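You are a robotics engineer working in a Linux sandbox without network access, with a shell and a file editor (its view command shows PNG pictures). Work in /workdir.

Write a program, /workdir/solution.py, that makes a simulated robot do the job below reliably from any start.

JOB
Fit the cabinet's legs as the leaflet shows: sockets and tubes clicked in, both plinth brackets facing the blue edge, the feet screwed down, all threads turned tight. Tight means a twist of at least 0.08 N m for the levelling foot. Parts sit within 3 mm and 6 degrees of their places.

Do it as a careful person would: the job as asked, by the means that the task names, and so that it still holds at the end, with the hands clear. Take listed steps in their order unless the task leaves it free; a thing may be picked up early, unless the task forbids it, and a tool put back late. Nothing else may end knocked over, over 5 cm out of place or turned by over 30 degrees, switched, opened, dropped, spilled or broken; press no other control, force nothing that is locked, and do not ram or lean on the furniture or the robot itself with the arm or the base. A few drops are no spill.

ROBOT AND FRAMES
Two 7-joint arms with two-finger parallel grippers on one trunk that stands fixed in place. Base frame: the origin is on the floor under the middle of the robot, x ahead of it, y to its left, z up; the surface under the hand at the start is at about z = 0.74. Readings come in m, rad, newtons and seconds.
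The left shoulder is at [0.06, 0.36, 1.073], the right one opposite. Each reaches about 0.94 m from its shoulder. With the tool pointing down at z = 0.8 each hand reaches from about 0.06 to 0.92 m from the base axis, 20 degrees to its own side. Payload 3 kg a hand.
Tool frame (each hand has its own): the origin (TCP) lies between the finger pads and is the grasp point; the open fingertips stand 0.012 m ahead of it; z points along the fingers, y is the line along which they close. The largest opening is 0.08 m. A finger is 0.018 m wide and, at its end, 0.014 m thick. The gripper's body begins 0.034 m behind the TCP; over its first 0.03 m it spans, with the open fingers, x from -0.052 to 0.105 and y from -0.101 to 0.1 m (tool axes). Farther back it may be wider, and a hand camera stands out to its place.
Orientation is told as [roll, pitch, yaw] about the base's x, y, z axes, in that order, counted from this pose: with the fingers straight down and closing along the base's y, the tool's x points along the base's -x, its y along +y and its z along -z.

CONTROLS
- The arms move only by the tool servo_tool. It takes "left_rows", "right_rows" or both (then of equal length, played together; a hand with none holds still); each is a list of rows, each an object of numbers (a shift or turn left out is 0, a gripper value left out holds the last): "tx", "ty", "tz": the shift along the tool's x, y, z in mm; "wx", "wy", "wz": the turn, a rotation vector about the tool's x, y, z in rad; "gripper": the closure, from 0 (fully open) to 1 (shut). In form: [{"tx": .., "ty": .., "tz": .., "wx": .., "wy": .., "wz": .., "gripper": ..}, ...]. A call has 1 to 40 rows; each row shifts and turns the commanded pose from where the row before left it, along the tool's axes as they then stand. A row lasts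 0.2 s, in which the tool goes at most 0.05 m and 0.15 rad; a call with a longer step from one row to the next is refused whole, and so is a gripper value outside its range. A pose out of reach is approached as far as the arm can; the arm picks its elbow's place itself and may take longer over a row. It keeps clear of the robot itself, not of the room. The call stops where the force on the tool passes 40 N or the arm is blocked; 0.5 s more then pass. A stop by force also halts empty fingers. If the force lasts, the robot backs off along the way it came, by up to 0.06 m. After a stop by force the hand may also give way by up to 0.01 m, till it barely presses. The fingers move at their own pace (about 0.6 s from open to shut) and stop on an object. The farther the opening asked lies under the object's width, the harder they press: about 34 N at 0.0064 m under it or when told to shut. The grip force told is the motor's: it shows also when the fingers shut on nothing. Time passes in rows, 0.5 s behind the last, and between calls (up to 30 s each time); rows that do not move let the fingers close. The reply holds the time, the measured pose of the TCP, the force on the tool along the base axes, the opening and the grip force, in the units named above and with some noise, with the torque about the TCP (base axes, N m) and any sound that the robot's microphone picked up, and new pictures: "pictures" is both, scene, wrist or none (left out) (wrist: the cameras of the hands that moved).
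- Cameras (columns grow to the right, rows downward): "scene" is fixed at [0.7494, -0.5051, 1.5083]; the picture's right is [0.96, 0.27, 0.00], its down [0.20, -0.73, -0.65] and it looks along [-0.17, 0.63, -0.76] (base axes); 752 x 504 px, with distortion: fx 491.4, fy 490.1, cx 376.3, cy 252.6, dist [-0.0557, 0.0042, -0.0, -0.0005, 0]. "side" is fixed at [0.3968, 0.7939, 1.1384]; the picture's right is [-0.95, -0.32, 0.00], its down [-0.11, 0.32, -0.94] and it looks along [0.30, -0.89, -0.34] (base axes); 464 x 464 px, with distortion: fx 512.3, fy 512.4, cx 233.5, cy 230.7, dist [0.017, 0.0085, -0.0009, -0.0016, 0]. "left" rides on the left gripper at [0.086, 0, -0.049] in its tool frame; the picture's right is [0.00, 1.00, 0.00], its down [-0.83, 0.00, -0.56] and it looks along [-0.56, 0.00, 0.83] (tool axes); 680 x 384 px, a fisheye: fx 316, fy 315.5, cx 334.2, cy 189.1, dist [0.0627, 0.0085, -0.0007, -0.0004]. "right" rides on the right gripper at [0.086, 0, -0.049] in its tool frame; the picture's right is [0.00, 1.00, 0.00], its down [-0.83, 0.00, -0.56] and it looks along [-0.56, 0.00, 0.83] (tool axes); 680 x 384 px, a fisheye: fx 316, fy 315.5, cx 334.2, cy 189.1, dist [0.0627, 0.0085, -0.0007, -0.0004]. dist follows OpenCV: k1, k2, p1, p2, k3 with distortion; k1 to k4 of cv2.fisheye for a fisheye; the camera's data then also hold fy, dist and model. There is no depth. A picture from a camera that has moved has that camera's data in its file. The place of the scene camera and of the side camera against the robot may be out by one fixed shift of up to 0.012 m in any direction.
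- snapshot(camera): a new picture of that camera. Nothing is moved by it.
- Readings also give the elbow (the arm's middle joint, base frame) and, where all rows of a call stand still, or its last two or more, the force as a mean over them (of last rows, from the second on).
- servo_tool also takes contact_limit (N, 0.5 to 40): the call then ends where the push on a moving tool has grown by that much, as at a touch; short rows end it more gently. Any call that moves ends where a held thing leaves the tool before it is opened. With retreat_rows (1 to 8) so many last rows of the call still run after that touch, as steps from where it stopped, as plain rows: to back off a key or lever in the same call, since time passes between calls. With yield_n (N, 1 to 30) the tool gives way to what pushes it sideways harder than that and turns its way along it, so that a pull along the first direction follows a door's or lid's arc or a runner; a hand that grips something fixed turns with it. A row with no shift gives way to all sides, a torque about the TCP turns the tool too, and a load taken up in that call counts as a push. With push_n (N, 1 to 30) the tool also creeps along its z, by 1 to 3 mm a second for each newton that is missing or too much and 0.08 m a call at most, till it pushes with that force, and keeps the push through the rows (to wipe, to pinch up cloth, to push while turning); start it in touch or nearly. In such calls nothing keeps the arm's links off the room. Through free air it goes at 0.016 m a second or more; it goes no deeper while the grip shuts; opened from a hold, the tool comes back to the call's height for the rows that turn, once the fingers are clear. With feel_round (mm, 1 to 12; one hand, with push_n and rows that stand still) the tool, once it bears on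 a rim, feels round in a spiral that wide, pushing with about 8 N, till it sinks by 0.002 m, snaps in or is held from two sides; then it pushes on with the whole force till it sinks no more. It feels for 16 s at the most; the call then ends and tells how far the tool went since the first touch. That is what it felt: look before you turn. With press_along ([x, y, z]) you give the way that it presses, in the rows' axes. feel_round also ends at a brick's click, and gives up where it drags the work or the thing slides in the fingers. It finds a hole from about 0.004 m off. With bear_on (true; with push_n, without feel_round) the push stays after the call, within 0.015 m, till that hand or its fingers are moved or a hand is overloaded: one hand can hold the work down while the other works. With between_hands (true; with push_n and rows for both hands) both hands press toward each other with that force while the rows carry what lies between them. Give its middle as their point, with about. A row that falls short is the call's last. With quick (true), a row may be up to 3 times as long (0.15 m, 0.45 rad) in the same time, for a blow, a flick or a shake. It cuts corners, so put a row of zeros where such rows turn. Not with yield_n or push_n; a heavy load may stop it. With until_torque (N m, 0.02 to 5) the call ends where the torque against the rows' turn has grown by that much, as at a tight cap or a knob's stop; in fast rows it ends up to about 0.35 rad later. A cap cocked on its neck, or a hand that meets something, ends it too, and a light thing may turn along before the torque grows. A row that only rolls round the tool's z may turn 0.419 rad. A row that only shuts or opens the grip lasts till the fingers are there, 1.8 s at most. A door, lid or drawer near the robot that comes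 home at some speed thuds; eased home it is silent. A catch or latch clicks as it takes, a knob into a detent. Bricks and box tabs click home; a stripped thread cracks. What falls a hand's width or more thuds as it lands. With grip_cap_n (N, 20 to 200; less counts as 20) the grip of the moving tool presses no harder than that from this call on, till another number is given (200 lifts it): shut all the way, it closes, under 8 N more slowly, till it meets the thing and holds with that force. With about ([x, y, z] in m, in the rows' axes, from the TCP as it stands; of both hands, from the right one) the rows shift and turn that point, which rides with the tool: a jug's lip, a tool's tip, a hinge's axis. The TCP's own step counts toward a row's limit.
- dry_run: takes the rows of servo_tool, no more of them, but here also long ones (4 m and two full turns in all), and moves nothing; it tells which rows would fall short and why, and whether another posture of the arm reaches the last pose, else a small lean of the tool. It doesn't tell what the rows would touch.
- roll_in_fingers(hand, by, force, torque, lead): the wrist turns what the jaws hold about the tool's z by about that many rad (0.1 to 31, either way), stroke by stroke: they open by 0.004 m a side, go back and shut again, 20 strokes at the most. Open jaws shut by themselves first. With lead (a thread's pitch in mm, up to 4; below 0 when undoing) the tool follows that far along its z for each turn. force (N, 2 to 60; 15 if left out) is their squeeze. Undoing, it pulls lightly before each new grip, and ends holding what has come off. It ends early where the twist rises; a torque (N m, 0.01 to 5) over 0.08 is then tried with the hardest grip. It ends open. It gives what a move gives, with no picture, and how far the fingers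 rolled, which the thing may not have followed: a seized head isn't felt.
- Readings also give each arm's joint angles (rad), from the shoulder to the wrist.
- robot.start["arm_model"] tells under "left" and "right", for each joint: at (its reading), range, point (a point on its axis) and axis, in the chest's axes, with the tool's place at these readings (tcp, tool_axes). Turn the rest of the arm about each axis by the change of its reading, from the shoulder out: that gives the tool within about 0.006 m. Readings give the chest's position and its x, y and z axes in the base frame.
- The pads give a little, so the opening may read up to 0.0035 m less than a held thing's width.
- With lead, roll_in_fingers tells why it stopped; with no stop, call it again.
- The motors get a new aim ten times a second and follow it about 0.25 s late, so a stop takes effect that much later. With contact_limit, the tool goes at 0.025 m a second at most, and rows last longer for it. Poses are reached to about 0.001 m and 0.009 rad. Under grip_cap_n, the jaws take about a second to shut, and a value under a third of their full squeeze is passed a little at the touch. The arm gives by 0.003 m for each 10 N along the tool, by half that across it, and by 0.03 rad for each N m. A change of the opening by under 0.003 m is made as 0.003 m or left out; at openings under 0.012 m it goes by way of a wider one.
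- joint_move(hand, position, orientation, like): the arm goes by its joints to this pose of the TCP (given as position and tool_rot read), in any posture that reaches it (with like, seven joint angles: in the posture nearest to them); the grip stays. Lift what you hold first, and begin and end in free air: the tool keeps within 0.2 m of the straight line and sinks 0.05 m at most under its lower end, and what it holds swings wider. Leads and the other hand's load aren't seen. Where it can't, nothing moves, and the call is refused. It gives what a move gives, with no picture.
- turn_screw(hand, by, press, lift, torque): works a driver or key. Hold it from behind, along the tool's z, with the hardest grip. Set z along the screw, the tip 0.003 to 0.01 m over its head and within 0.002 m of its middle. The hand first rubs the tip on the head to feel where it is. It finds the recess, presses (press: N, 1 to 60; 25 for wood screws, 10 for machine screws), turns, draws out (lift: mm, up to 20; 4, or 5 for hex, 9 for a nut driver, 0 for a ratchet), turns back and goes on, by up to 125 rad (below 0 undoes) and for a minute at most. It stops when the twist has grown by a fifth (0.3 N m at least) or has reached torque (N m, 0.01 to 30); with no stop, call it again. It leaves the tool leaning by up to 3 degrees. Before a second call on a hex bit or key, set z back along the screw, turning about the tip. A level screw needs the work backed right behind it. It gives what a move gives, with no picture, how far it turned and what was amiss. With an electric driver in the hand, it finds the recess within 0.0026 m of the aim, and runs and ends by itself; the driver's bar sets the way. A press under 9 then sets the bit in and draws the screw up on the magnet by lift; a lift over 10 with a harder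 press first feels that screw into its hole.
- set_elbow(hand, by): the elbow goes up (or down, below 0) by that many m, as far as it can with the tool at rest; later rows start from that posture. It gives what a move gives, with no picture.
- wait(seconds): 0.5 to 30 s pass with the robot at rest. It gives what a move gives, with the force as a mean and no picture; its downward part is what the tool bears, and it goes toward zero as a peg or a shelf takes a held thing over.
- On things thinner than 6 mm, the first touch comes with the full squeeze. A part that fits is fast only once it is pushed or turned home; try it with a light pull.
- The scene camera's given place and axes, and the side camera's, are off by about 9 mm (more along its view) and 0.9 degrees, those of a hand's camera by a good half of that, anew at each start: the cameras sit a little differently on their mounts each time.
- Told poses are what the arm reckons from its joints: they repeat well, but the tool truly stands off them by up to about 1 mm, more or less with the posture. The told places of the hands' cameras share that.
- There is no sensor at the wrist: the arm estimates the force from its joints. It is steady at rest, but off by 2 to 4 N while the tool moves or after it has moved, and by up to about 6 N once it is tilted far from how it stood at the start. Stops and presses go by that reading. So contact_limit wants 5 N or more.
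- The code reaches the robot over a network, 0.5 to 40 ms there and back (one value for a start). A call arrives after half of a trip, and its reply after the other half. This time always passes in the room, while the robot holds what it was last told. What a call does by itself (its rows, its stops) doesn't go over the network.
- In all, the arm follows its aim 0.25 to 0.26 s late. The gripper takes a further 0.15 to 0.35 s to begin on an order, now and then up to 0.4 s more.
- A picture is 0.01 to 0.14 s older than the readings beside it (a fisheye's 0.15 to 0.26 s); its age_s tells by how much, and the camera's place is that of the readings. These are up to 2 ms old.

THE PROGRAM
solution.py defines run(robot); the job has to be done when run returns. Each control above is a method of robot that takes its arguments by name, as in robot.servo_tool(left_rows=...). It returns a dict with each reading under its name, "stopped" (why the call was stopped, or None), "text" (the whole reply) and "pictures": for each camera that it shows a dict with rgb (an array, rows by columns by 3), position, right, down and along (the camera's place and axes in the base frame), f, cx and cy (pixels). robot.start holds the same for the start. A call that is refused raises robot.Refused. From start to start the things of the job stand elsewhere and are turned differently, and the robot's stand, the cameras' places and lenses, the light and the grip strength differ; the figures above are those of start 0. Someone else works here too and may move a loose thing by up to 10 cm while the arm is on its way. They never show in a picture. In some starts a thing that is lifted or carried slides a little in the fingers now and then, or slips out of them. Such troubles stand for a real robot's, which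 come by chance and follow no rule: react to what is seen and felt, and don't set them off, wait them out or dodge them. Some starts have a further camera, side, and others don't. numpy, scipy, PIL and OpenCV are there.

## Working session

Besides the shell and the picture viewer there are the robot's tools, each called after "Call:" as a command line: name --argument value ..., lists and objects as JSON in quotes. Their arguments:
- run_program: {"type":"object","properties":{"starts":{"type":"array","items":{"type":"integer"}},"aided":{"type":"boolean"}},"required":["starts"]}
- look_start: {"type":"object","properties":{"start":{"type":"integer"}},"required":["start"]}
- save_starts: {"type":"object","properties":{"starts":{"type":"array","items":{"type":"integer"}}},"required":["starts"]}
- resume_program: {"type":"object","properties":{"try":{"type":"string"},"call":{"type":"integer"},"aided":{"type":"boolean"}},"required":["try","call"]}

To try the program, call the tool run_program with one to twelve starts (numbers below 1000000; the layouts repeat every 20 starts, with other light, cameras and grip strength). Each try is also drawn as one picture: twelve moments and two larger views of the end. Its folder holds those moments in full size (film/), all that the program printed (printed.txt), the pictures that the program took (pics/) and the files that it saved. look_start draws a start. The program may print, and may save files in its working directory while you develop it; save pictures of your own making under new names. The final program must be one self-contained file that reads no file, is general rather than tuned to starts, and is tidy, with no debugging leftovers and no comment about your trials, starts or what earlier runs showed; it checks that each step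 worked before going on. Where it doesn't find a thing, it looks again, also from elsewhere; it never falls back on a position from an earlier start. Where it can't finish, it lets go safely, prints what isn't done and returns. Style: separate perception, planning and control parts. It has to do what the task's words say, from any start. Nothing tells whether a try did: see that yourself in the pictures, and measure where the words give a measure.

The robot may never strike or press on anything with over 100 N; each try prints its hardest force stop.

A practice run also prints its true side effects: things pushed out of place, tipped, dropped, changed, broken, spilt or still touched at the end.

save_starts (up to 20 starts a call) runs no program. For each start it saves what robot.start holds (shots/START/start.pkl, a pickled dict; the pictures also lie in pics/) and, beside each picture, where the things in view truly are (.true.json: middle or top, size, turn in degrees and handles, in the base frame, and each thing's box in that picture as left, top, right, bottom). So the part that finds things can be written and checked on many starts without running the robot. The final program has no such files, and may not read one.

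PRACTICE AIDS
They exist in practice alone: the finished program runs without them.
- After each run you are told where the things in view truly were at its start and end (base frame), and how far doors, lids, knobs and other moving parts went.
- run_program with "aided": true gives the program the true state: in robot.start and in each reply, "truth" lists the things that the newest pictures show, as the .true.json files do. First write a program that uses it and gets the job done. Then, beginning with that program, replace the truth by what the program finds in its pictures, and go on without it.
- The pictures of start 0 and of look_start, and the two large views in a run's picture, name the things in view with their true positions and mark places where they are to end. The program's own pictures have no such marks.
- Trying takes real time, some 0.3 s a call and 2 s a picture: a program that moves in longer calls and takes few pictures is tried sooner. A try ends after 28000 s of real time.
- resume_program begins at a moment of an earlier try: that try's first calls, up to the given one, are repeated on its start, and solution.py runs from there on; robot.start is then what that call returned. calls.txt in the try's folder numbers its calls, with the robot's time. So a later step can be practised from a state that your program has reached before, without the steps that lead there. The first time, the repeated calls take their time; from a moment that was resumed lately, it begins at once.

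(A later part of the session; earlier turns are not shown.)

```bash
cd /workdir && cat src/2_perception.py src/3_search.py
```

```text
# ======================================================================================
# Perception: the hand cameras, the panel and the poses of parts
# ======================================================================================

class View:
    """A hand camera's picture with its lens, its pose and the fingers that show in it."""

    def __init__(self, picture, tool, gap, correction):
        u, _, vt = np.linalg.svd(np.array([picture[k] for k in ("right", "down", "along")], float).T)
        self.told = Pose(np.array(picture["position"], float), u @ vt)
        self.pose = self.told @ correction
        self.tool = tool
        self.fingers = Part(Shape("fingers", fingers(gap - 0.004) + fingers(gap + 0.004)), tool)
        self.focal = np.array([picture["f"], picture.get("fy", picture["f"])])
        self.centre = np.array([picture["cx"], picture["cy"]])
        self.bend = [float(k) for k in picture["dist"][:4]]
        self.raw = np.asarray(picture["rgb"])[..., :3]
        self.size = np.array(self.raw.shape[1::-1])

    def shift(self, by):
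        self.told, self.pose, self.tool = (pose.shifted(by) for pose in (self.told, self.pose, self.tool))
        self.fingers.pose = self.tool

    def _stretch(self, angle):
        k, square = self.bend, angle * angle
        return 1 + square * (k[0] + square * (k[1] + square * (k[2] + square * k[3])))

    def project(self, points, pose=None):
        q = (pose or self.pose).local(points)
        off = np.sqrt(q[..., 0] ** 2 + q[..., 1] ** 2) + 1e-9
        angle = np.minimum(np.arctan2(off, q[..., 2]), 1.6)
        return q[..., :2] * (angle * self._stretch(angle) / off)[..., None] * self.focal + self.centre

    def rays(self, pixels):
        flat = (pixels - self.centre) / self.focal
        off = np.linalg.norm(flat, axis=-1, keepdims=True) + 1e-9
        angle = off
        for _ in range(6):
            angle = off / self._stretch(angle)
        return np.concatenate([flat / off * np.sin(angle), np.cos(angle)], -1) @ self.pose.R.T

    def on_level(self, pixels, z):
        rays = self.rays(pixels)
        return self.pose.p + rays * ((z - self.pose.p[2]) / np.minimum(rays[..., 2:], -1e-3))

    def shows(self, pixels, border=3):
        return ((pixels >= border) & (pixels < self.size - border - 1)).all(-1)

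    def cover(self, parts, grow=0):
        """Mask of the pixels that these parts take up."""
        mask = np.zeros(self.raw.shape[:2], np.uint8)
        for part in parts:
            for solid in part.shape.solids:
                pixels = self.project(part.pose(solid.skin(0.012)))
                if self.shows(pixels).any():
                    cv2.fillConvexPoly(mask, cv2.convexHull(np.round(pixels).astype(np.int32)), 1)
        return cv2.dilate(mask, np.ones((2 * grow + 1,) * 2, np.uint8)) > 0

    @cached_property
    def rgb(self):
        """The picture, lightly smoothed, with white at about 1."""
        smooth = cv2.GaussianBlur(self.raw.astype(np.float32), (0, 0), 0.7)
        return smooth / max(float(np.percentile(smooth[..., 1], 97)), 60.0)

    def channel(self, shape):
        """The colour in which a shape stands out best against wood."""
        return self.rgb[..., 2] if shape.pale else 0.7 * self.rgb[..., 0] + 0.3 * self.rgb[..., 1]


def sample(image, pixels):
    return ndimage.map_coordinates(image, [pixels[..., 1], pixels[..., 0]], order=1, mode="nearest")


def ramp(value, zero, one):
    return np.clip((value - zero) / (one - zero), 0, 1)


# ---- the panel and the cameras' mounts ----

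def dark_spots(view):
    """Middles of the small dark spots that have white all round."""
    light = view.rgb.min(2)
    around = cv2.morphologyEx(light, cv2.MORPH_CLOSE, np.ones((41, 41), np.uint8))
    depth = ramp(light / (around + 1e-3), 0.8, 0.55)
    labels, _ = ndimage.label((depth > 0.5) & (around > 0.55))
    spots = []
    for index, (rows, cols) in enumerate(ndimage.find_objects(labels), 1):
        if min(rows.start, cols.start) < 8 or max(rows.stop - rows.start, cols.stop - cols.start) > 40:
            continue
        patch = slice(rows.start - 8, rows.stop + 8), slice(cols.start - 8, cols.stop + 8)
        away = ndimage.distance_transform_edt(labels[patch] != index)
        rim = (light[patch] / around[patch])[(away > 4) & (away < 8)]
        if (away == 0).sum() >= 12 and rim.size and rim.min() > 0.78:
            row, col = ndimage.center_of_mass(depth[patch] * (away < 3))
            spots.append((patch[1].start + col, patch[0].start + row))
    return np.array(spots).reshape(-1, 2)


def blue_edge_score(view, panel):
    """How blue the panel's +x edge would be in this view."""
    strip = np.array([[[x, y, 0.0] for x in np.arange(0.115, 0.155, 0.003)] for y in np.linspace(-0.1, 0.1, 9)])
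    pixels = view.project(panel(strip))
    blue = sample(view.rgb[..., 2] - view.rgb[..., 0], pixels) * view.shows(pixels)
    return float(np.median(blue.max(1)))


def find_panel(view):
    """The panel's pose from its four holes and its blue edge, or None."""
    spots = dark_spots(view)
    rough = view.on_level(spots, TABLE_TOP + 2 * PANEL_THICKNESS)
    near = [i for i in range(len(spots)) if apart(rough[i], view.pose.p) < 0.7][:16]
    best, least = None, 1.5
    for four in map(list, combinations(near, 4)):
        middle = rough[four].mean(0)
        if np.abs(np.linalg.norm(rough[four] - middle, axis=1) / np.linalg.norm(HOLES[0]) - 1).max() > 0.25:
            continue
        for corner in rough[four]:
            guess = Pose(middle, turn((heading(corner - middle) - heading(HOLES[0])) * Z))
            seen = spots[four][np.linalg.norm(guess(HOLES)[:, None] - rough[four], axis=2).argmin(1)]
            fit = least_squares(lambda v: (view.project(Pose(v[:3], turn(v[3] * Z))(HOLES)) - seen).ravel(),
                                np.r_[middle, heading(guess.R[:, 0])], x_scale=0.01)
            panel, error = Pose(fit.x[:3], turn(fit.x[3] * Z)), np.sqrt(np.mean(fit.fun ** 2))
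            if error < least and blue_edge_score(view, panel) > 0.12:
                best, least = panel, error
    return best


def calibrate(views, panel):
    """Fit a camera's error on its mount and the panel's pose to the holes in several views."""
    spots = [dark_spots(view) for view in views]

    def unpack(v):
        return Pose(v[:3], turn(v[3:6])), Pose(panel.p + v[6:9], turn(v[9] * Z) @ panel.R)

    def misses(v):
        correction, moved = unpack(v)
        for view, seen in zip(views, spots):
            for pixel in view.project(moved(HOLES), view.told @ correction) if len(seen) else ():
                yield min(seen - pixel, key=np.linalg.norm)

    spread = np.array([0.006] * 3 + [0.01] * 3 + [0.03] * 3 + [0.1])
    v = np.zeros(10)
    for gate in (35, 6, 2.5):
        used = np.linalg.norm(list(misses(v)), axis=1) < gate
        v = least_squares(lambda v: np.r_[np.array(list(misses(v)))[used].ravel(), 0.4 * v / spread],
                          v, x_scale=spread, loss="soft_l1", f_scale=gate / 4).x
    if used.sum() < 12:
        raise Setback("too few holes seen to calibrate the camera")
    correction, panel = unpack(v)
    for view in views:
        view.pose = view.told @ correction
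    return correction, panel


# ---- fitting a shape's edges to pictures ----

def contour(part, view, others):
    """The edges of a part that should show in a view.

    Gives their points (part's frame), their pixels, their normals in the picture and the
    sign of the step in brightness along each normal (0 where it may be either).
    """
    eye = view.pose.p
    step = 4 * np.linalg.norm(part.middle - eye) / view.focal[0]
    lines = [line for solid in part.shape.solids for line in solid.edges(part.pose.local(eye), step)]
    points, tangents = (np.vstack(column) for column in zip(*lines))
    pixels = view.project(part.pose(points))
    along = unit(view.project(part.pose(points + 1e-4 * tangents)) - pixels)
    normals = along[:, ::-1] * (1, -1)
    depth = np.linalg.norm(part.pose(points) - eye, axis=1)
    others = [o for o in others + [view.fingers] if o is not part]
    keep, hits, shades = view.shows(pixels, 6), [], []
    for side in (-1, 1):
        rays = view.rays(pixels + 0.25 * side * normals)
        hit = part.cast(eye, rays)
        upward = part.distance(eye + rays * np.minimum(hit, 9)[:, None] + 1e-5 * Z) / 1e-5
        hits.append(hit)
        shades.append(np.where(hit < 9, np.clip(upward, 0, 1), 0.5 if part.shape.pale else 2.0))
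    contrast = shades[1] - shades[0]
    keep &= (np.abs(np.minimum(*hits) - depth) < 0.006) & (np.abs(contrast) > 0.45)
    outline = np.maximum(*hits) > 9
    unsure = np.maximum(*shades) < 0.7
    for side, hit in zip((-1, 1), hits):
        rays = view.rays(pixels[keep] + 3 * side * normals[keep])
        blocked = np.zeros(len(rays), bool)
        for other in others:
            reach = other.cast(eye, rays)
            blocked |= reach < depth[keep] - 0.005
            unsure[keep] |= (reach < 9) & (other.shape.name != "wood")
            if other.shape.length and other.shape.pale == part.shape.pale or other is view.fingers:
                blocked |= (reach < 9) & (hit[keep] > 9)
        keep[keep] = ~blocked
    signs = np.sign(contrast) * ~(part.shape.pale & outline & unsure)
    return points[keep], pixels[keep], normals[keep], signs[keep], outline[keep]


def nearest_edges(image, pixels, normals, signs, window):
    """For each pixel, the offset along its normal of the best edge, and that edge's strength."""
    offsets = np.arange(-window - 1, window + 1.01, 0.5)
    lines = pixels[:, None] + offsets[:, None] * normals[:, None]
    sideways = (normals[:, ::-1] * (1, -1))[:, None]
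    profile = sum(sample(image, lines + k * sideways) for k in (-1, 0, 1)) / 3
    slope = profile[:, 2:] - profile[:, :-2]
    slope = np.where(signs[:, None] == 0, np.abs(slope), slope * signs[:, None])
    before, at, after = slope[:, :-2], slope[:, 1:-1], slope[:, 2:]
    strength = np.where((at >= before) & (at > after), at / (profile[:, 2:-2] + 0.15), 0)
    best = (np.sqrt(np.maximum(strength, 0)) * np.exp(-0.5 * (offsets[2:-2] / window) ** 2)).argmax(1)
    pick = np.arange(len(pixels)), best
    nudge = 0.25 * (before[pick] - after[pick]) / np.minimum(before[pick] - 2 * at[pick] + after[pick], -1e-6)
    return offsets[2:-2][best] + np.clip(nudge, -0.25, 0.25), strength[pick]


def refine(part, views, others, spread, axes=np.eye(3), pivot=None, windows=(6, 3, 2)):
    """Move a part so that its edges meet those in the pictures.

    spread tells how far it may be off along and about the axes. Gives the pose and the
    share of its outline that the pictures bear out.
    """
    spread, pivot = np.array(spread, float), part.middle if pivot is None else pivot
    others = [other for other in others if other is not part]
    images = [view.channel(part.shape) for view in views]

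    def moved(v):
        rotation = turn(axes @ (v * spread)[3:])
        if part.shape.round:
            rotation = swing(part.pose.axis, rotation @ part.pose.axis)
        return part.pose.turned(rotation, pivot).shifted(axes @ (v * spread)[:3])

    def misfit(v):
        pose = moved(v)
        return np.concatenate([((view.project(pose(points)) - found) * normals).sum(1)
                               for view, points, found, normals in marks])

    v = np.zeros(6)
    for window in windows:
        marks, strengths, counts = [], [], []
        for view, image in zip(views, images):
            points, pixels, normals, signs, outline = contour(part.at(moved(v)), view, others)
            offsets, strength = nearest_edges(image, pixels, normals, signs, window)
            marks.append((view, points, pixels + offsets[:, None] * normals, normals))
            strengths.append(strength)
            counts.append(outline | part.shape.pale)
        strength, counts = np.concatenate(strengths), np.concatenate(counts)
        trust = ramp(strength, 0.02, 0.12)
        if (trust > 0).sum() < 12:
            return part.pose, 0.0
        for _ in range(3):
            error = misfit(v)
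            slopes = np.stack([(misfit(v + 1e-3 * d) - error) / 1e-3 for d in np.eye(6)], 1)
            weighted = slopes.T * (trust / (1 + (3 * error / window) ** 2))
            v = v - np.linalg.solve(weighted @ slopes + np.eye(6), weighted @ error + v)
    met = (np.abs(misfit(v)) < 1.3) & (strength > 0.03)
    return moved(v), float(met[counts].sum() / max(counts.sum(), 20))


# ---- searching for parts ----

def evidence(view, pale):
    """Per pixel, from 0 to 1, how much it looks like a dark part, or like a pale part's lit edge."""
    red, green, blue = np.moveaxis(cv2.GaussianBlur(view.rgb, (0, 0), 0.8), 2, 0)
    warmth = np.log((red + 0.03) / (blue + 0.03))
    middling = (green > 0.3) & (green < 0.85)
    warmth -= np.percentile(warmth[middling], 75) if middling.any() else 0.6
    if pale:
        rise = blue - cv2.erode(blue, np.ones((7, 7), np.uint8))
        return ramp(warmth, -0.17, -0.30) * ramp(green, 0.42, 0.55) * ramp(rise, 0.06, 0.16)
    limit = np.interp(green, (0.05, 0.1, 0.2, 0.3, 0.52, 0.62), (0.5, 0.15, -0.08, -0.25, -0.36, -0.9))
    return ramp(limit - warmth, -0.06, 0.06) * ramp(warmth, -1.0, -0.8)


class Volume:
    """A grid round a place: how well all views agree that each cell holds an unknown part."""
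    CELL = 0.003

    def __init__(self, views, known, centre, pale):
        self.low = np.array([centre[0] - 0.25, centre[1] - 0.25, TABLE_TOP - 0.015])
        size = np.ceil(np.array([0.5, 0.5, 0.24]) / self.CELL).astype(int)
        cells = self.low + self.CELL * np.moveaxis(np.indices(size), 0, -1).reshape(size[0], -1, 3)
        total, seen = np.full(cells.shape[:2], 0.2, np.float32), np.ones(cells.shape[:2], np.float32)
        for view in views:
            free = (~view.cover(known + [view.fingers], 2)).astype(np.float32)
            layers = np.dstack([evidence(view, pale).astype(np.float32) * free, free])
            looked = cv2.remap(layers, view.project(cells).astype(np.float32), None, cv2.INTER_LINEAR)
            total += looked[..., 0]
            seen += looked[..., 1]
        self.sharp = ((total / np.maximum(seen, 3.5)) ** 2).reshape(size)
        self.soft = ndimage.gaussian_filter(self.sharp, 0.004 / self.CELL)

    def at(self, points, sharp):
        index = np.round((points - self.low) / self.CELL).astype(int)
        flat = np.ravel_multi_index(np.moveaxis(index, -1, 0), self.sharp.shape, mode="clip")
        return (self.sharp if sharp else self.soft).ravel()[flat]

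    def lumps(self, most):
        """Middles of part-sized lumps, the clearest first."""
        coarse, cell = self.soft[::2, ::2, ::2], 2 * self.CELL
        lump = ndimage.gaussian_filter(coarse, 0.010 / cell) - ndimage.gaussian_filter(coarse, 0.025 / cell)
        lump[..., :4] = 0
        peaks = np.argwhere((lump == ndimage.maximum_filter(lump, 7)) & (lump > 0.01))
        return self.low + cell * peaks[np.argsort(-lump[tuple(peaks.T)])[:most]]


def probes(shape):
    """Points about the shape's middle where a volume should be full, and where it should be empty."""
    chance = np.random.default_rng(0)
    if shape.pale:
        full = np.vstack([points for solid in shape.solids for points, _ in solid.edges(Z, 0.004)])
        around = full + 0.008 * unit(chance.normal(size=full.shape))
    else:
        full = shape.skin[np.abs(shape.distance(shape.skin)) < 1e-4]
        full = full - 0.002 * unit(full * (1, 1, 0))
        around = np.vstack([full + 0.010 * unit(full * (1, 1, 0)), full + 0.008 * Z, full - 0.008 * Z])
    around = around[shape.distance(around) > 0.005]
    return [chance.permutation(points)[:count] - shape.length / 2 * Z for points, count in ((full, 110), (around, 60))]


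def swarm(shape, volume, centre, axis, play):
    """The pose near a place, with its axis within play of the given one, that best fills the volume."""
    chance, (full, empty) = np.random.default_rng(1), probes(shape)
    count, kept = (2400, 60) if shape.pale else (600, 30)

    def jolt(size):
        return turn(chance.normal(size=(count, 3)) * size)

    middles = centre + chance.uniform(-0.03, 0.03, (count, 3))
    turns = jolt(play) @ swing(Z, axis) @ turn(chance.uniform(-np.pi, np.pi, (count, 1)) * Z)
    for stage, stride in enumerate(0.009 * 0.72 ** np.arange(8)):
        arms = [points @ turns.transpose(0, 2, 1) for points in (full, empty)]
        filled, beside = (volume.at(middles[:, None] + arm, stage > 3) for arm in arms)
        heights = arms[0][..., 2] - arms[0][..., 2].min(1, keepdims=True)
        weights = (heights > 0.012) + 1e-3 if shape.pale else np.ones_like(heights)
        scores = (filled * weights).sum(1) / weights.sum(1) - 0.6 * beside.mean(1)
        scores[middles[:, 2] + arms[0][..., 2].min(1) < TABLE_TOP - 0.008] = -1
        order = np.argsort(-scores)[:kept]
        best = Pose(middles[order[0]], turns[order[0]]) @ Pose(-shape.length / 2 * Z), scores[order[0]]
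        parents = np.resize(order, count)
        middles = middles[parents] + chance.normal(size=(count, 3)) * stride
        turns = jolt(stride * 40 * np.array([play > 0, play > 0, 1])) @ turns[parents]
    return best


def look_for(shape, volume, centre, views, others, fallen):
    """The best fit of a shape to a lump, standing or in any pose, with the share of outline borne out."""
    axes = [unit(np.array(v, float)) for v in product((-1, 0, 1), repeat=3) if sum(map(abs, v)) in (1, 3)]
    guesses = [swarm(shape, volume, centre, axis, 0.35 * fallen) for axis in (axes if fallen else [Z])]
    guesses.sort(key=lambda guess: -guess[1])
    spread = [0.01] * 3 + [0.2 * fallen] * 2 + [0.2]
    fits = [refine(Part(shape, pose), views, others, spread, windows=(8, 5, 3, 2))
            for pose, score in guesses[:5] if score > 0.05]
    pose, support = max(fits, key=lambda fit: fit[1], default=(None, 0.0))
    return Part(shape, pose), support


def find_in_hand(held, view, others):
    """The pose of a held part, which may have slid between the pads or swung about them."""
    tool = view.tool

    def tried(slide, swung, windows):
        guess = held.pose.turned(turn(swung * tool.R[:, 1]), tool.p).shifted(-slide * Z)
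        return refine(held.at(guess), [view], others, (0.004, 0.0007, 0.004, 0.005, 0.08, 0.1), tool.R, tool.p, windows)

    pose, support = tried(0, 0, (4, 3, 2))
    if support < 0.9:
        slid = max((tried(slide, swung, (12, 6, 3, 2))
                    for slide, swung in product((0, 0.006, 0.012), (0, -0.15, 0.15, -0.35, 0.35))), key=lambda f: f[1])
        if slid[1] > support + 0.1:
            return slid
    return pose, support


def plausible(part, parts, furniture):
    """Whether a part could be there: close to something that carries it, and not inside anything."""
    gaps = np.min([thing.distance(part.points) - 0.002 for thing in parts]
                  + [thing.distance(part.points) + 0.004 for thing in furniture], axis=0)
    return gaps.min() < 0.03 and np.mean(gaps < 0) < 0.4


def find_parts(views, known, furniture, wanted, places, fallen):
    """Standing or fallen parts near some places, beyond the known ones; wanted counts the missing ones."""
    found = []
    for pale in (False, True):
        shapes, fits = [shape for shape, count in wanted.items() if count > 0 and shape.pale == pale], []
        for place in places if shapes else ():
            volume = Volume(views, known + found, place, pale)
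            lumps = [lump for lump in volume.lumps(30) if all(thing.distance(lump) > -0.01 for thing in furniture)]
            for lump in lumps[:4 if fallen else 20]:
                sure = [part for part, support in fits if support > 0.8]
                if all(part.distance(lump) > 0.01 and np.linalg.norm(part.middle - lump) > 0.02 for part in sure):
                    fits += [look_for(shape, volume, lump, views, known + found + furniture, fallen) for shape in shapes]
        for part, support in sorted(fits, key=lambda fit: -fit[1]):
            if (support > 0.55 and sum(other.shape is part.shape for other in found) < wanted[part.shape]
                    and plausible(part, known + found, furniture)):
                found.append(part)
    return found
```

```bash
cd /workdir && cat src/5_control.py src/6_job.py
```

```text
# ======================================================================================
# Control: one arm's moves, grips and pictures
# ======================================================================================

class Arm:
    """One arm. Its poses are the told ones plus an offset, which makes both arms agree."""

    def __init__(self, robot, side):
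        self.robot, self.side = robot, side
        model = robot.start["arm_model"][side]
        joints = np.array(model["point"]) + robot.start["chest position"]
        self.shoulder = joints[0]
        self.upper, self.fore = np.linalg.norm(joints[3] - joints[0]), np.linalg.norm(joints[5] - joints[3])
        self.span = self.upper + self.fore - 0.012
        self.crook = np.arccos(abs(unit(joints[5] - joints[3]) @ model["axis"][4]))
        self.first_joints = [float(angle) for angle in model["at"]]
        sense = -np.sign(np.dot(model["axis"][6], model["tool_axes"][2]))
        self.yaw_middle = sense * np.mean(model["range"][6])
        self.yaw_play = np.ptp(model["range"][6]) / 2 - 0.25
        self.offset = np.zeros(3)
        self.correction = Pose(np.zeros(3))
        self.clicked = False
        self.holding = False
        self._read(robot.start)
        self.first_view = self._view(robot.start)
        self.camera = self.pose.inverse() @ self.first_view.told

    def _read(self, reply):
        turned = Rotation.from_euler("xyz", reply[f"{self.side}_tool_rot"]).as_matrix()
        self.pose = Pose(np.array(reply[f"{self.side}_position"]) + self.offset, turned @ DOWN)
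        self.gap = reply[f"{self.side}_finger_gap"]
        self.joints = reply[f"{self.side}_joint angles"]
        self.clicked |= any(sound in str(reply.get("heard")) for sound in ("snap", "click"))
        return reply

    def _view(self, reply):
        picture = dict(reply["pictures"][self.side])
        picture["position"] = np.array(picture["position"]) + self.offset
        return View(picture, self.pose, self.gap, self.correction)

    def set_offset(self, offset):
        self.pose = self.pose.shifted(offset - self.offset)
        self.offset = offset

    # ---- what the arm can do ----

    def bearing(self, point):
        return heading(point - self.shoulder)

    def facing(self, point):
        """The pose with the fingers straight down at a point and the camera toward the shoulder."""
        return Pose(point, turn(self.bearing(point) * Z) @ DOWN)

    def yaw(self, tool):
        """The hand's turn about the vertical, counted on through the last joint's range."""
        middle = self.bearing(tool.p) + self.yaw_middle
        return middle + wrap(heading((swing(tool.axis, -Z) @ tool.R @ DOWN)[:, 0]) - middle)

    def may_reach(self, tool):
        """Whether the arm takes this pose with its elbow up and its wrist bent the usual way."""
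        out = wrist(tool, self.shoulder) - self.shoulder
        length = np.linalg.norm(out)
        if not 0.25 < length < self.span:
            return False
        slope = (np.arcsin(out[2] / length) - self.crook
                 - np.arccos((self.fore ** 2 + length ** 2 - self.upper ** 2) / (2 * self.fore * length)))
        under = np.sin(slope) * unit(out * (1, 1, 0)) - np.cos(slope) * Z
        return tool.axis @ under > 0.08 and abs(self.yaw(tool) - self.bearing(tool.p) - self.yaw_middle) < self.yaw_play

    def strain(self, tool):
        """A small cost for a hand that is turned far or stretched far."""
        stretch = np.linalg.norm(wrist(tool, self.shoulder) - self.shoulder) / self.span
        return 0.05 * (self.yaw(tool) - self.bearing(tool.p)) ** 2 + 0.3 * stretch ** 8

    def between(self, start, end, step=0.04, twist=0.14):
        """Poses from start to end, turning the way round that the last joint allows."""
        yaws = self.yaw(start), self.yaw(end)
        leans = [Rotation.from_matrix(swing(-Z, pose.axis)).as_rotvec() for pose in (start, end)]
        angle = abs(yaws[1] - yaws[0]) + np.linalg.norm(leans[1] - leans[0])
        count = int(np.ceil(max(np.linalg.norm(end.p - start.p) / step, angle / twist, 1)))
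        return [Pose((1 - s) * start.p + s * end.p,
                     turn((1 - s) * leans[0] + s * leans[1]) @ turn(((1 - s) * yaws[0] + s * yaws[1]) * Z) @ DOWN)
                for s in np.linspace(0, 1, count + 1)]

    def _rows(self, stretches, step, twist=0.14):
        """Rows through each stretch of poses, with a rest after each so that no corner is cut."""
        rows, last = [], self.pose
        for stretch in stretches:
            for goal in stretch:
                for pose in self.between(last, goal, step * 1.001, twist * 1.02)[1:]:
                    change = last.inverse() @ pose
                    values = np.r_[change.p * 1000, Rotation.from_matrix(change.R).as_rotvec()]
                    if np.abs(values).max() > 1e-6:
                        rows.append(dict(zip(("tx", "ty", "tz", "wx", "wy", "wz"), map(float, values))))
                    last = pose
            rows.append({})
        return rows

    def reaches(self, poses):
        """Ask the robot whether it gets through these poses."""
        rows = [row for row in self._rows([poses], 0.5, 1.0) if row]
        try:
            return "every row is in reach" in self.robot.dry_run(**{f"{self.side}_rows": rows})["text"]
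        except self.robot.Refused:
            return False

    # ---- moving ----

    def _call(self, control, **arguments):
        try:
            reply = self._read(control(**arguments))
        except self.robot.Refused as refusal:
            raise Setback(f"a move was refused: {refusal}") from refusal
        if "left the tool" in str(reply["stopped"]):
            self.holding = False
            raise Setback("the part slipped out of the fingers")
        return reply

    def _servo(self, rows, **options):
        return self._call(self.robot.servo_tool, **{f"{self.side}_rows": rows}, **options)

    def travel(self, stretches, step=0.04, gap=None, look=False):
        """Move through free air; with look, come to rest and give the camera's view."""
        rows = self._rows(stretches, step) + [{}] * look
        if gap is not None:
            rows[0] = dict(rows[0], gripper=1 - gap / WIDEST)
        for first in range(0, len(rows), 40):
            last = first + 40 >= len(rows)
            reply = self._servo(rows[first:first + 40], **({"pictures": "wrist"} if look and last else {}))
            if reply["stopped"]:
                raise Setback(f"the {self.side} arm was stopped on its way")
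        miss = stretches[-1][-1].inverse() @ self.pose
        if np.linalg.norm(miss.p) > 0.012 or Rotation.from_matrix(miss.R).magnitude() > 0.08:
            raise Setback(f"the {self.side} arm fell short of its goal")
        return self._view(reply) if look else None

    def unwind(self, goal):
        """Go to a pose by the joints, into the posture nearest to the first one."""
        orientation = Rotation.from_matrix(goal.R @ DOWN).as_euler("xyz")
        self._call(self.robot.joint_move, hand=self.side, position=(goal.p - self.offset).tolist(),
                   orientation=orientation.tolist(), like=self.first_joints)

    def go(self, goal, step=0.04, **options):
        return self.travel([[goal]], step, **options)

    def settle_at(self, goal, step=0.015):
        """Go to a pose and take out what is left of the error."""
        self.go(goal, step)
        for _ in range(2):
            if apart(self.pose.p, goal.p) > 0.0006:
                self.go(goal)

    def creep(self, goal, limit=8, step=0.005):
        """Go slowly, ending at a touch; tells whether the way was free."""
        rows = self._rows([[goal]], step)
        return not any(self._servo(rows[first:first + 40], contact_limit=limit)["stopped"]
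                       for first in range(0, len(rows), 40))

    def set_gap(self, gap):
        self._servo([{"gripper": 1 - gap / WIDEST}])
        self.holding = False

    def close_on(self, width):
        self._servo([{"gripper": 1.0}])
        self.holding = -0.006 < self.gap - width < 0.005
        if not self.holding:
            raise Setback(f"the fingers shut to {self.gap * 1000:.0f} mm instead of {width * 1000:.0f} mm")

    def _down(self):
        return [float(v) for v in self.pose.R.T @ -Z]

    def feel_in(self):
        """Lower the held part lightly, feeling round for the opening if it lands on the rim."""
        self._servo([{}] * 3, push_n=8, feel_round=4, press_along=self._down())

    def push(self, force):
        """Press straight down and ease off again; gives the height that the TCP got to."""
        if force <= 30:
            self._servo([{}] * 10, push_n=force, yield_n=3)
        else:
            self.creep(self.pose.shifted(-0.04 * Z), force)
        height = self.pose.p[2]
        self._servo(self._rows([[self.pose.shifted(0.03 * Z)]], 0.01))
        return height

    def screw(self, angle, torque):
        """Roll the foot in the fingers; tells whether it ended at that torque."""
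        reply = self._call(self.robot.roll_in_fingers, hand=self.side, by=angle, force=15, torque=torque,
                           lead=THREAD_PITCH_MM)
        return "rose to the torque" in reply["text"]


# ======================================================================================
# The job
# ======================================================================================

ATTEMPTS = 10                                                     # for one part on one leg
ROUND_VIEWS = ((0.0, 0.1), (0.0, 0.8), (1.2, 0.6), (-1.2, 0.6))   # (turn, slant) of the line of sight
SURE = 0.45                                                       # share of an outline that confirms a part


class Job:
    def __init__(self, robot):
        self.arms = [Arm(robot, "left"), Arm(robot, "right")]
        self.scene = None
        self.working = None

    # ---- getting about ----

    def obstacles(self, without=None):
        return self.scene.obstacles(without) if self.scene else []

    def park(self, arm):
        rest = Pose(arm.shoulder + (0.38, 0.12 * np.sign(arm.shoulder[1]), 0.0), DOWN)
        if np.linalg.norm(arm.pose.p - rest.p) < 0.02:
            return
        self.working = arm
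        try:
            arm.travel(route(arm, rest, WIDEST, self.obstacles()), gap=WIDEST)
        except Setback:
            if arm.pose.p[2] < rest.p[2] - 0.07:
                raise
            arm.unwind(rest)

    def make_way(self, arm):
        for other in self.arms:
            if other is not arm:
                self.park(other)
        self.working = arm

    def choose(self, plans):
        """The first of the plans whose poses the robot says that it reaches, or None."""
        for plan in islice(plans, 15):
            self.make_way(plan.grip.arm)
            if plan.grip.arm.reaches([backed(plan.grip.tool, BACK_OFF), plan.grip.tool, *plan.stops]):
                return plan
        return None

    def grip_for_work(self, part, straight):
        plan = self.choose(working_plans(self.scene, self.arms, part, straight))
        if plan is None:
            raise Setback(f"no room to work on the {part.shape.name}")
        return plan.grip

    def move(self, arm, goal, gap=WIDEST, load=None, look=True):
        """Take the hand to a pose, with the other arm out of the way."""
        self.make_way(arm)
        way = route(arm, goal, max(gap, arm.gap), self.obstacles(), load)
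        return arm.travel(way, gap=None if load else gap, look=look)

    # ---- looking ----

    def look_round(self, arm, point, sights=ROUND_VIEWS, distance=0.32):
        """Views of a point from those of the given directions that the arm can take."""
        views = []
        self.make_way(arm)
        for swerve, slant in sights:
            about = turn((0.5 * arm.bearing(point) + swerve) * Z)
            axes = about @ turn((0.47 - slant) * Y) @ DOWN
            eye = point + distance * about @ (-np.sin(slant), 0, np.cos(slant))
            tool = Pose(eye - axes @ arm.camera.p, axes)
            if arm.may_reach(tool) and room(arm, tool, WIDEST, self.obstacles()) > 0.025 and arm.reaches([tool]):
                views.append(self.move(arm, tool))
        return views

    def locate_panel(self):
        for arm in self.arms:
            panel = find_panel(arm.first_view)
            if panel:
                return panel
        for x, y, arm in product((0.62, 0.45, 0.75), (0.05, 0.25, 0.45), self.arms):
            point = np.array([x, y * np.sign(arm.shoulder[1]), TABLE_TOP])
            for view in self.look_round(arm, point, ((0.0, 0.4),), 0.42):
                panel = find_panel(view)
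                if panel:
                    return panel
        raise Setback("the panel was not found")

    def survey(self):
        """Find the panel, calibrate both hand cameras on its holes, and find the parts."""
        panel, views, sides = self.locate_panel(), [], []
        for arm in self.arms:
            side = np.sign(arm.shoulder[1]) * Y
            own = self.look_round(arm, panel.p + 0.05 * side, ROUND_VIEWS + ((0.0, 0.45),), 0.36)
            own += self.look_round(arm, panel.p + 0.25 * side, distance=0.34)
            arm.correction, seen = calibrate(own, panel)
            if self.scene is None:
                panel, self.scene = seen, Scene(seen)
            arm.set_offset(panel.p - seen.p)
            for view in own:
                view.shift(arm.offset)
            views += own
            sides.append(panel.p + 0.25 * side)
        self.search(views, sides, fallen=False)
        self.scene.furnish()
        if any(self.scene.missing().values()):
            self.take_stock(panel.p)
            self.scene.furnish()

    def search(self, views, places, fallen):
        scene = self.scene
        scene.loose += find_parts(views, scene.parts(), scene.furniture, scene.missing(), places, fallen)

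    def take_stock(self, place):
        """Look round a place, then farther afield, until all loose parts are accounted for."""
        scene, views = self.scene, []
        farther = [scene.panel.p + (x, y, 0) for x, y in product((0, 0.15, -0.15), (0, -0.25, 0.25, -0.45, 0.45))]
        stations = [np.r_[place[:2], scene.panel.p[2]]]
        stations += sorted((s for s in farther if apart(s, place) > 0.1), key=lambda s: apart(s, place))
        for station in stations:
            arm = min(self.arms, key=lambda a: apart(a.shoulder, station) - 0.1 * (a is self.working))
            views += self.look_round(arm, station)
            self.recheck(views, station)
            for fallen in (False, True):
                self.search(views, [station], fallen)
            if not any(scene.missing().values()):
                return

    def recheck(self, views, station):
        """Forget the loose parts near a station that are no longer where they were."""
        for part in [p for p in self.scene.loose if apart(p.middle, station) < 0.2]:
            showing = [view for view in views if view.shows(view.project(part.middle), 25)]
            if len(showing) >= 2:
                spread = [0.003] * 3 + [0.05 * (part.pose.tilt > 0.01)] * 2 + [0.05]
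                part.pose, support = refine(part, showing, self.scene.obstacles(part), spread)
                if support < SURE:
                    self.scene.loose.remove(part)

    def sight_part(self, part, view):
        """Correct a loose part's pose from a close view."""
        fallen = part.pose.tilt > 0.01
        spread = (0.004, 0.004, 0.0005 * fallen, 0.02 * fallen, 0.02 * fallen, 0.1)
        pose, support = refine(part, [view], self.scene.obstacles(part), spread, windows=(10, 5, 3, 2))
        if support < SURE:
            raise Setback(f"the {part.shape.name} is not where it was")
        part.pose = pose

    def sight_leg(self, leg, view, others):
        """Correct a leg's place from a close view of its hole or of what stands in it."""
        stack = [part for part in self.scene.stack(leg) if part.shape in (SOCKET, TUBE)]
        mark = stack[-1] if stack else Part(HOLE, Pose(leg.base))
        others = others + [p for p in self.scene.parts() if p.shape is not mark.shape or apart(p.pose.p, leg.base) > 0]
        pose, support = refine(mark, [view], others, (0.004, 0.004, 0, 0, 0, 0), windows=(10, 5, 3, 2))
        if support < SURE:
            raise Setback(f"{leg.name} is not where it was")
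        leg.base = leg.base + pose.p - mark.pose.p

    def sight_hold(self, grip, view):
        """Correct the hold if the view shows that the part has slid in the fingers."""
        tool = view.tool
        held = grip.part.at(tool @ grip.hold.inverse())
        pose, support = find_in_hand(held, view, self.obstacles())
        slid = np.linalg.norm(pose(held.shape.skin) - held.points, axis=1).max()
        if support > SURE and (slid > 0.002 or not held.shape.round):
            grip.hold = pose.inverse() @ tool
        return grip.part.at(tool @ grip.hold.inverse())

    def sight_entered(self, part, leg, view):
        """Find how deep a part stands on its leg."""
        shape, scene = part.shape, self.scene
        if shape is BRACKET:
            self.sight_leg(leg, view, [])
        aside = 0.0004 if shape is BRACKET else 0.002
        fits = [refine(part.at(Pose(scene.place(shape, leg, height).p, swing(part.pose.axis, Z) @ part.pose.R)),
                       [view], scene.obstacles(part), (aside, aside, 0.004, 0, 0, 0.1), windows=(10, 5, 3, 2))
                for height in np.arange(shape.seat, shape.mouth, 0.006)]
        part.pose, support = max(fits, key=lambda fit: fit[1])
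        if support < SURE:
            raise Setback(f"the {shape.name} is not seen on {leg.name}")

    # ---- handling ----

    def approach(self, grip):
        """Bring the open fingers round the part, after a last close look at it."""
        arm = grip.arm
        self.sight_part(grip.part, self.move(arm, backed(grip.tool, BACK_OFF), grip.opening))
        arm.settle_at(backed(grip.tool, BACK_OFF - 0.015))
        if not arm.creep(grip.tool):
            raise Setback(f"the fingers met something on their way to the {grip.part.shape.name}")

    def pick(self, grip):
        self.approach(grip)
        grip.arm.close_on(grip.width)
        grip.hold = grip.part.pose.inverse() @ grip.arm.pose
        self.scene.loose.remove(grip.part)

    def carry(self, grip, goal):
        """Take the held part to a pose and give the view from there."""
        view = self.move(grip.arm, goal @ grip.hold, grip.width, grip.part.at(grip.hold.inverse()))
        if grip.arm.gap < grip.width - 0.008:
            grip.arm.holding = False
            raise Setback(f"the {grip.part.shape.name} is no longer in the fingers")
        return view

    def let_go(self, grip):
        """Release the part, draw back, and give the view from there."""
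        arm = grip.arm
        grip.part.pose = arm.pose @ grip.hold.inverse()
        arm.set_gap(grip.opening)
        if grip.part not in self.scene.loose:
            self.scene.loose.append(grip.part)
        return arm.go(backed(arm.pose, BACK_OFF), 0.02, look=True)

    def set_down(self, grip, goal):
        self.sight_hold(grip, self.carry(grip, goal.shifted(0.04 * Z)))
        grip.arm.creep((goal @ grip.hold).shifted(-0.003 * Z), 6)
        self.let_go(grip)
        self.scene.loose.remove(grip.part)
        self.take_stock(goal.p)

    def lead_in(self, grip, axes, leg):
        """Lead the held part into its place on the leg, far enough for it to stay there."""
        arm, shape, origin = grip.arm, grip.part.shape, grip.part.pose
        for _ in range(4):
            view = self.carry(grip, Pose(leg.base + (shape.mouth + BACK_OFF) * Z, axes))
            held = self.sight_hold(grip, view)
            if shape.round:
                axes = swing(held.pose.axis, Z) @ held.pose.R
            self.sight_leg(leg, view, [held])
            over = Pose(leg.base + (shape.mouth + 0.004) * Z, axes) @ grip.hold
            arm.settle_at(over)
            if shape.round or not arm.creep(over.shifted(-(shape.entry + 0.007) * Z), 5, 0.0015):
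                arm.feel_in()
            if (arm.pose @ grip.hold.inverse()).p[2] < leg.base[2] + shape.mouth - shape.entry:
                if not shape.round:
                    self.run_down(grip, axes, leg)
                self.sight_entered(grip.part, leg, self.let_go(grip))
                return
            arm.go(arm.pose.shifted(0.02 * Z), 0.005)
        self.set_down(grip, origin)

    def run_down(self, grip, axes, leg):
        """Take the held bracket down the tube as far as the hand gets, and turn it to face the right way."""
        arm = grip.arm
        low = leg.base[2] + lowest_release(self.scene, grip, axes, leg)
        arm.creep(arm.pose.shifted((low - (arm.pose @ grip.hold.inverse()).p[2]) * Z))
        held = self.sight_hold(grip, arm.go(arm.pose, look=True))
        error = wrap(heading(held.pose.R[:, 0]) - heading(axes[:, 0]))
        if abs(error) > np.radians(1):
            arm.creep(arm.pose.turned(turn(-error * Z), held.pose.p), 12)

    def bring(self, shape, leg):
        """Put a part into the leg, or where that can't be done at once, make one easier to take."""
        plan = self.choose(fitting_plans(self.scene, self.arms, shape, leg))
        if plan:
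            self.pick(plan.grip)
            self.lead_in(plan.grip, plan.goal.R, leg)
            return True
        plan = self.choose(setting_down_plans(self.scene, self.arms, shape, leg))
        if plan:
            self.pick(plan.grip)
            self.set_down(plan.grip, plan.goal)
        return plan is not None

    # ---- making fast ----

    def click_in(self, part, leg):
        """Press on the part's rim with the fingertips until it clicks."""
        shape, rim = part.shape, part.shape.solids[-1]
        grip = self.grip_for_work(part, straight=True)
        arm, gap = grip.arm, rim.radius + rim.bore - 0.011

        def on_top(height):
            return Pose(leg.base + (height + shape.length + 0.012) * Z, grip.tool.R)

        standing = part.pose.p[2] - leg.base[2]
        self.move(arm, on_top(standing + 0.02), gap, look=False)
        for force in (30, 40, 40):
            arm.settle_at(on_top(standing + 0.004))
            proud = arm.push(force) - on_top(shape.seat).p[2]
            if any(each.clicked for each in self.arms) and proud < 0.004:
                return True
        self.sight_entered(part, leg, arm.go(on_top(shape.seat + 0.05), 0.015, gap=grip.opening, look=True))
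        return False

    def square(self, part, leg):
        """See that the bracket lies on the collar with its plate to the blue edge; else set it so."""
        goal = self.scene.place(BRACKET, leg)
        error = wrap(heading(part.pose.R[:, 0]) - heading(goal.R[:, 0]))
        if abs(error) < np.radians(4) and part.pose.p[2] - goal.p[2] < 0.0025:
            return True
        grip = self.grip_for_work(part, straight=False)
        self.approach(grip)
        grip.arm.close_on(grip.width)
        grip.hold = part.pose.inverse() @ grip.arm.pose
        for share in np.linspace(0, 1, 2 + int(abs(error) / 0.3))[1:]:
            grip.arm.creep(Pose(part.pose.p, turn(-share * error * Z) @ part.pose.R) @ grip.hold, 12)
        grip.arm.creep(goal @ grip.hold, 6)
        self.sight_entered(part, leg, self.let_go(grip))
        return False

    def screw_down(self, part, leg):
        """Turn the foot until the thread is tight, and try the twist once more."""
        grip = self.grip_for_work(part, straight=True)
        arm = grip.arm
        self.approach(grip)
        turns = 2 * np.pi * THREAD_LENGTH * 1000 / THREAD_PITCH_MM
        tight = (arm.screw(turns + 12, 0.15) or arm.screw(turns, 0.15)) and arm.screw(1, 0.3)
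        arm.set_gap(WIDEST)
        self.sight_entered(part, leg, arm.go(backed(arm.pose, BACK_OFF), 0.02, look=True))
        return tight and abs(part.pose.p[2] - leg.base[2] - FOOT.seat) < 0.003

    # ---- the steps ----

    def recover(self):
        """Let go, draw the hand back and find out how things stand now."""
        arm = self.working
        place = arm.pose.p
        if arm.holding:
            arm.creep(arm.pose.shifted((TABLE_TOP + 0.015 - place[2]) * Z), 6)
        arm.set_gap(min(WIDEST, max(arm.gap, 0.03) + 0.015))
        arm.creep(backed(arm.pose, 0.04), 15)
        self.take_stock(place)

    def fit(self, shape, leg):
        """One part on one leg; tells whether it is done."""
        finish = {SOCKET: self.click_in, TUBE: self.click_in, BRACKET: self.square, FOOT: self.screw_down}[shape]
        for arm in self.arms:
            arm.clicked = False
        upset = False
        for _ in range(ATTEMPTS):
            try:
                if upset:
                    self.recover()
                    upset = False
                part = self.scene.entered(shape, leg)
                if part is None:
                    if not self.bring(shape, leg):
                        return False
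                elif finish(part, leg):
                    self.scene.loose.remove(part)
                    leg.fitted.append(shape)
                    return True
            except Setback as setback:
                print(f"{shape.name} on {leg.name}: {setback}")
                upset = True
        return False

    def assemble(self):
        self.survey()
        for shape in KIT:
            legs = [leg for leg in self.scene.legs if leg.needs[len(leg.fitted):][:1] == [shape]]
            while legs:
                leg = next_leg(self.scene, self.arms, shape, legs)
                legs.remove(leg)
                self.fit(shape, leg)

    def leave(self):
        """Put down what is still held, take both hands clear and say what is left undone."""
        for arm in self.arms:
            try:
                if arm.holding:
                    arm.creep(arm.pose.shifted((TABLE_TOP + 0.015 - arm.pose.p[2]) * Z), 6)
                    arm.set_gap(WIDEST)
                self.park(arm)
            except Setback as setback:
                print(f"The {arm.side} hand could not be taken clear: {setback}")
        undone = [f"{shape.name} on {leg.name}" for leg in (self.scene.legs if self.scene else [])
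                  for shape in leg.needs if shape not in leg.fitted]
        if self.scene is None or undone:
            print("Not done:", ", ".join(undone) or "all of it")
        else:
            print("All four legs are fitted.")


def run(robot):
    job = Job(robot)
    try:
        job.assemble()
    except Setback as setback:
        print(f"Stopped: {setback}")
    job.leave()
```

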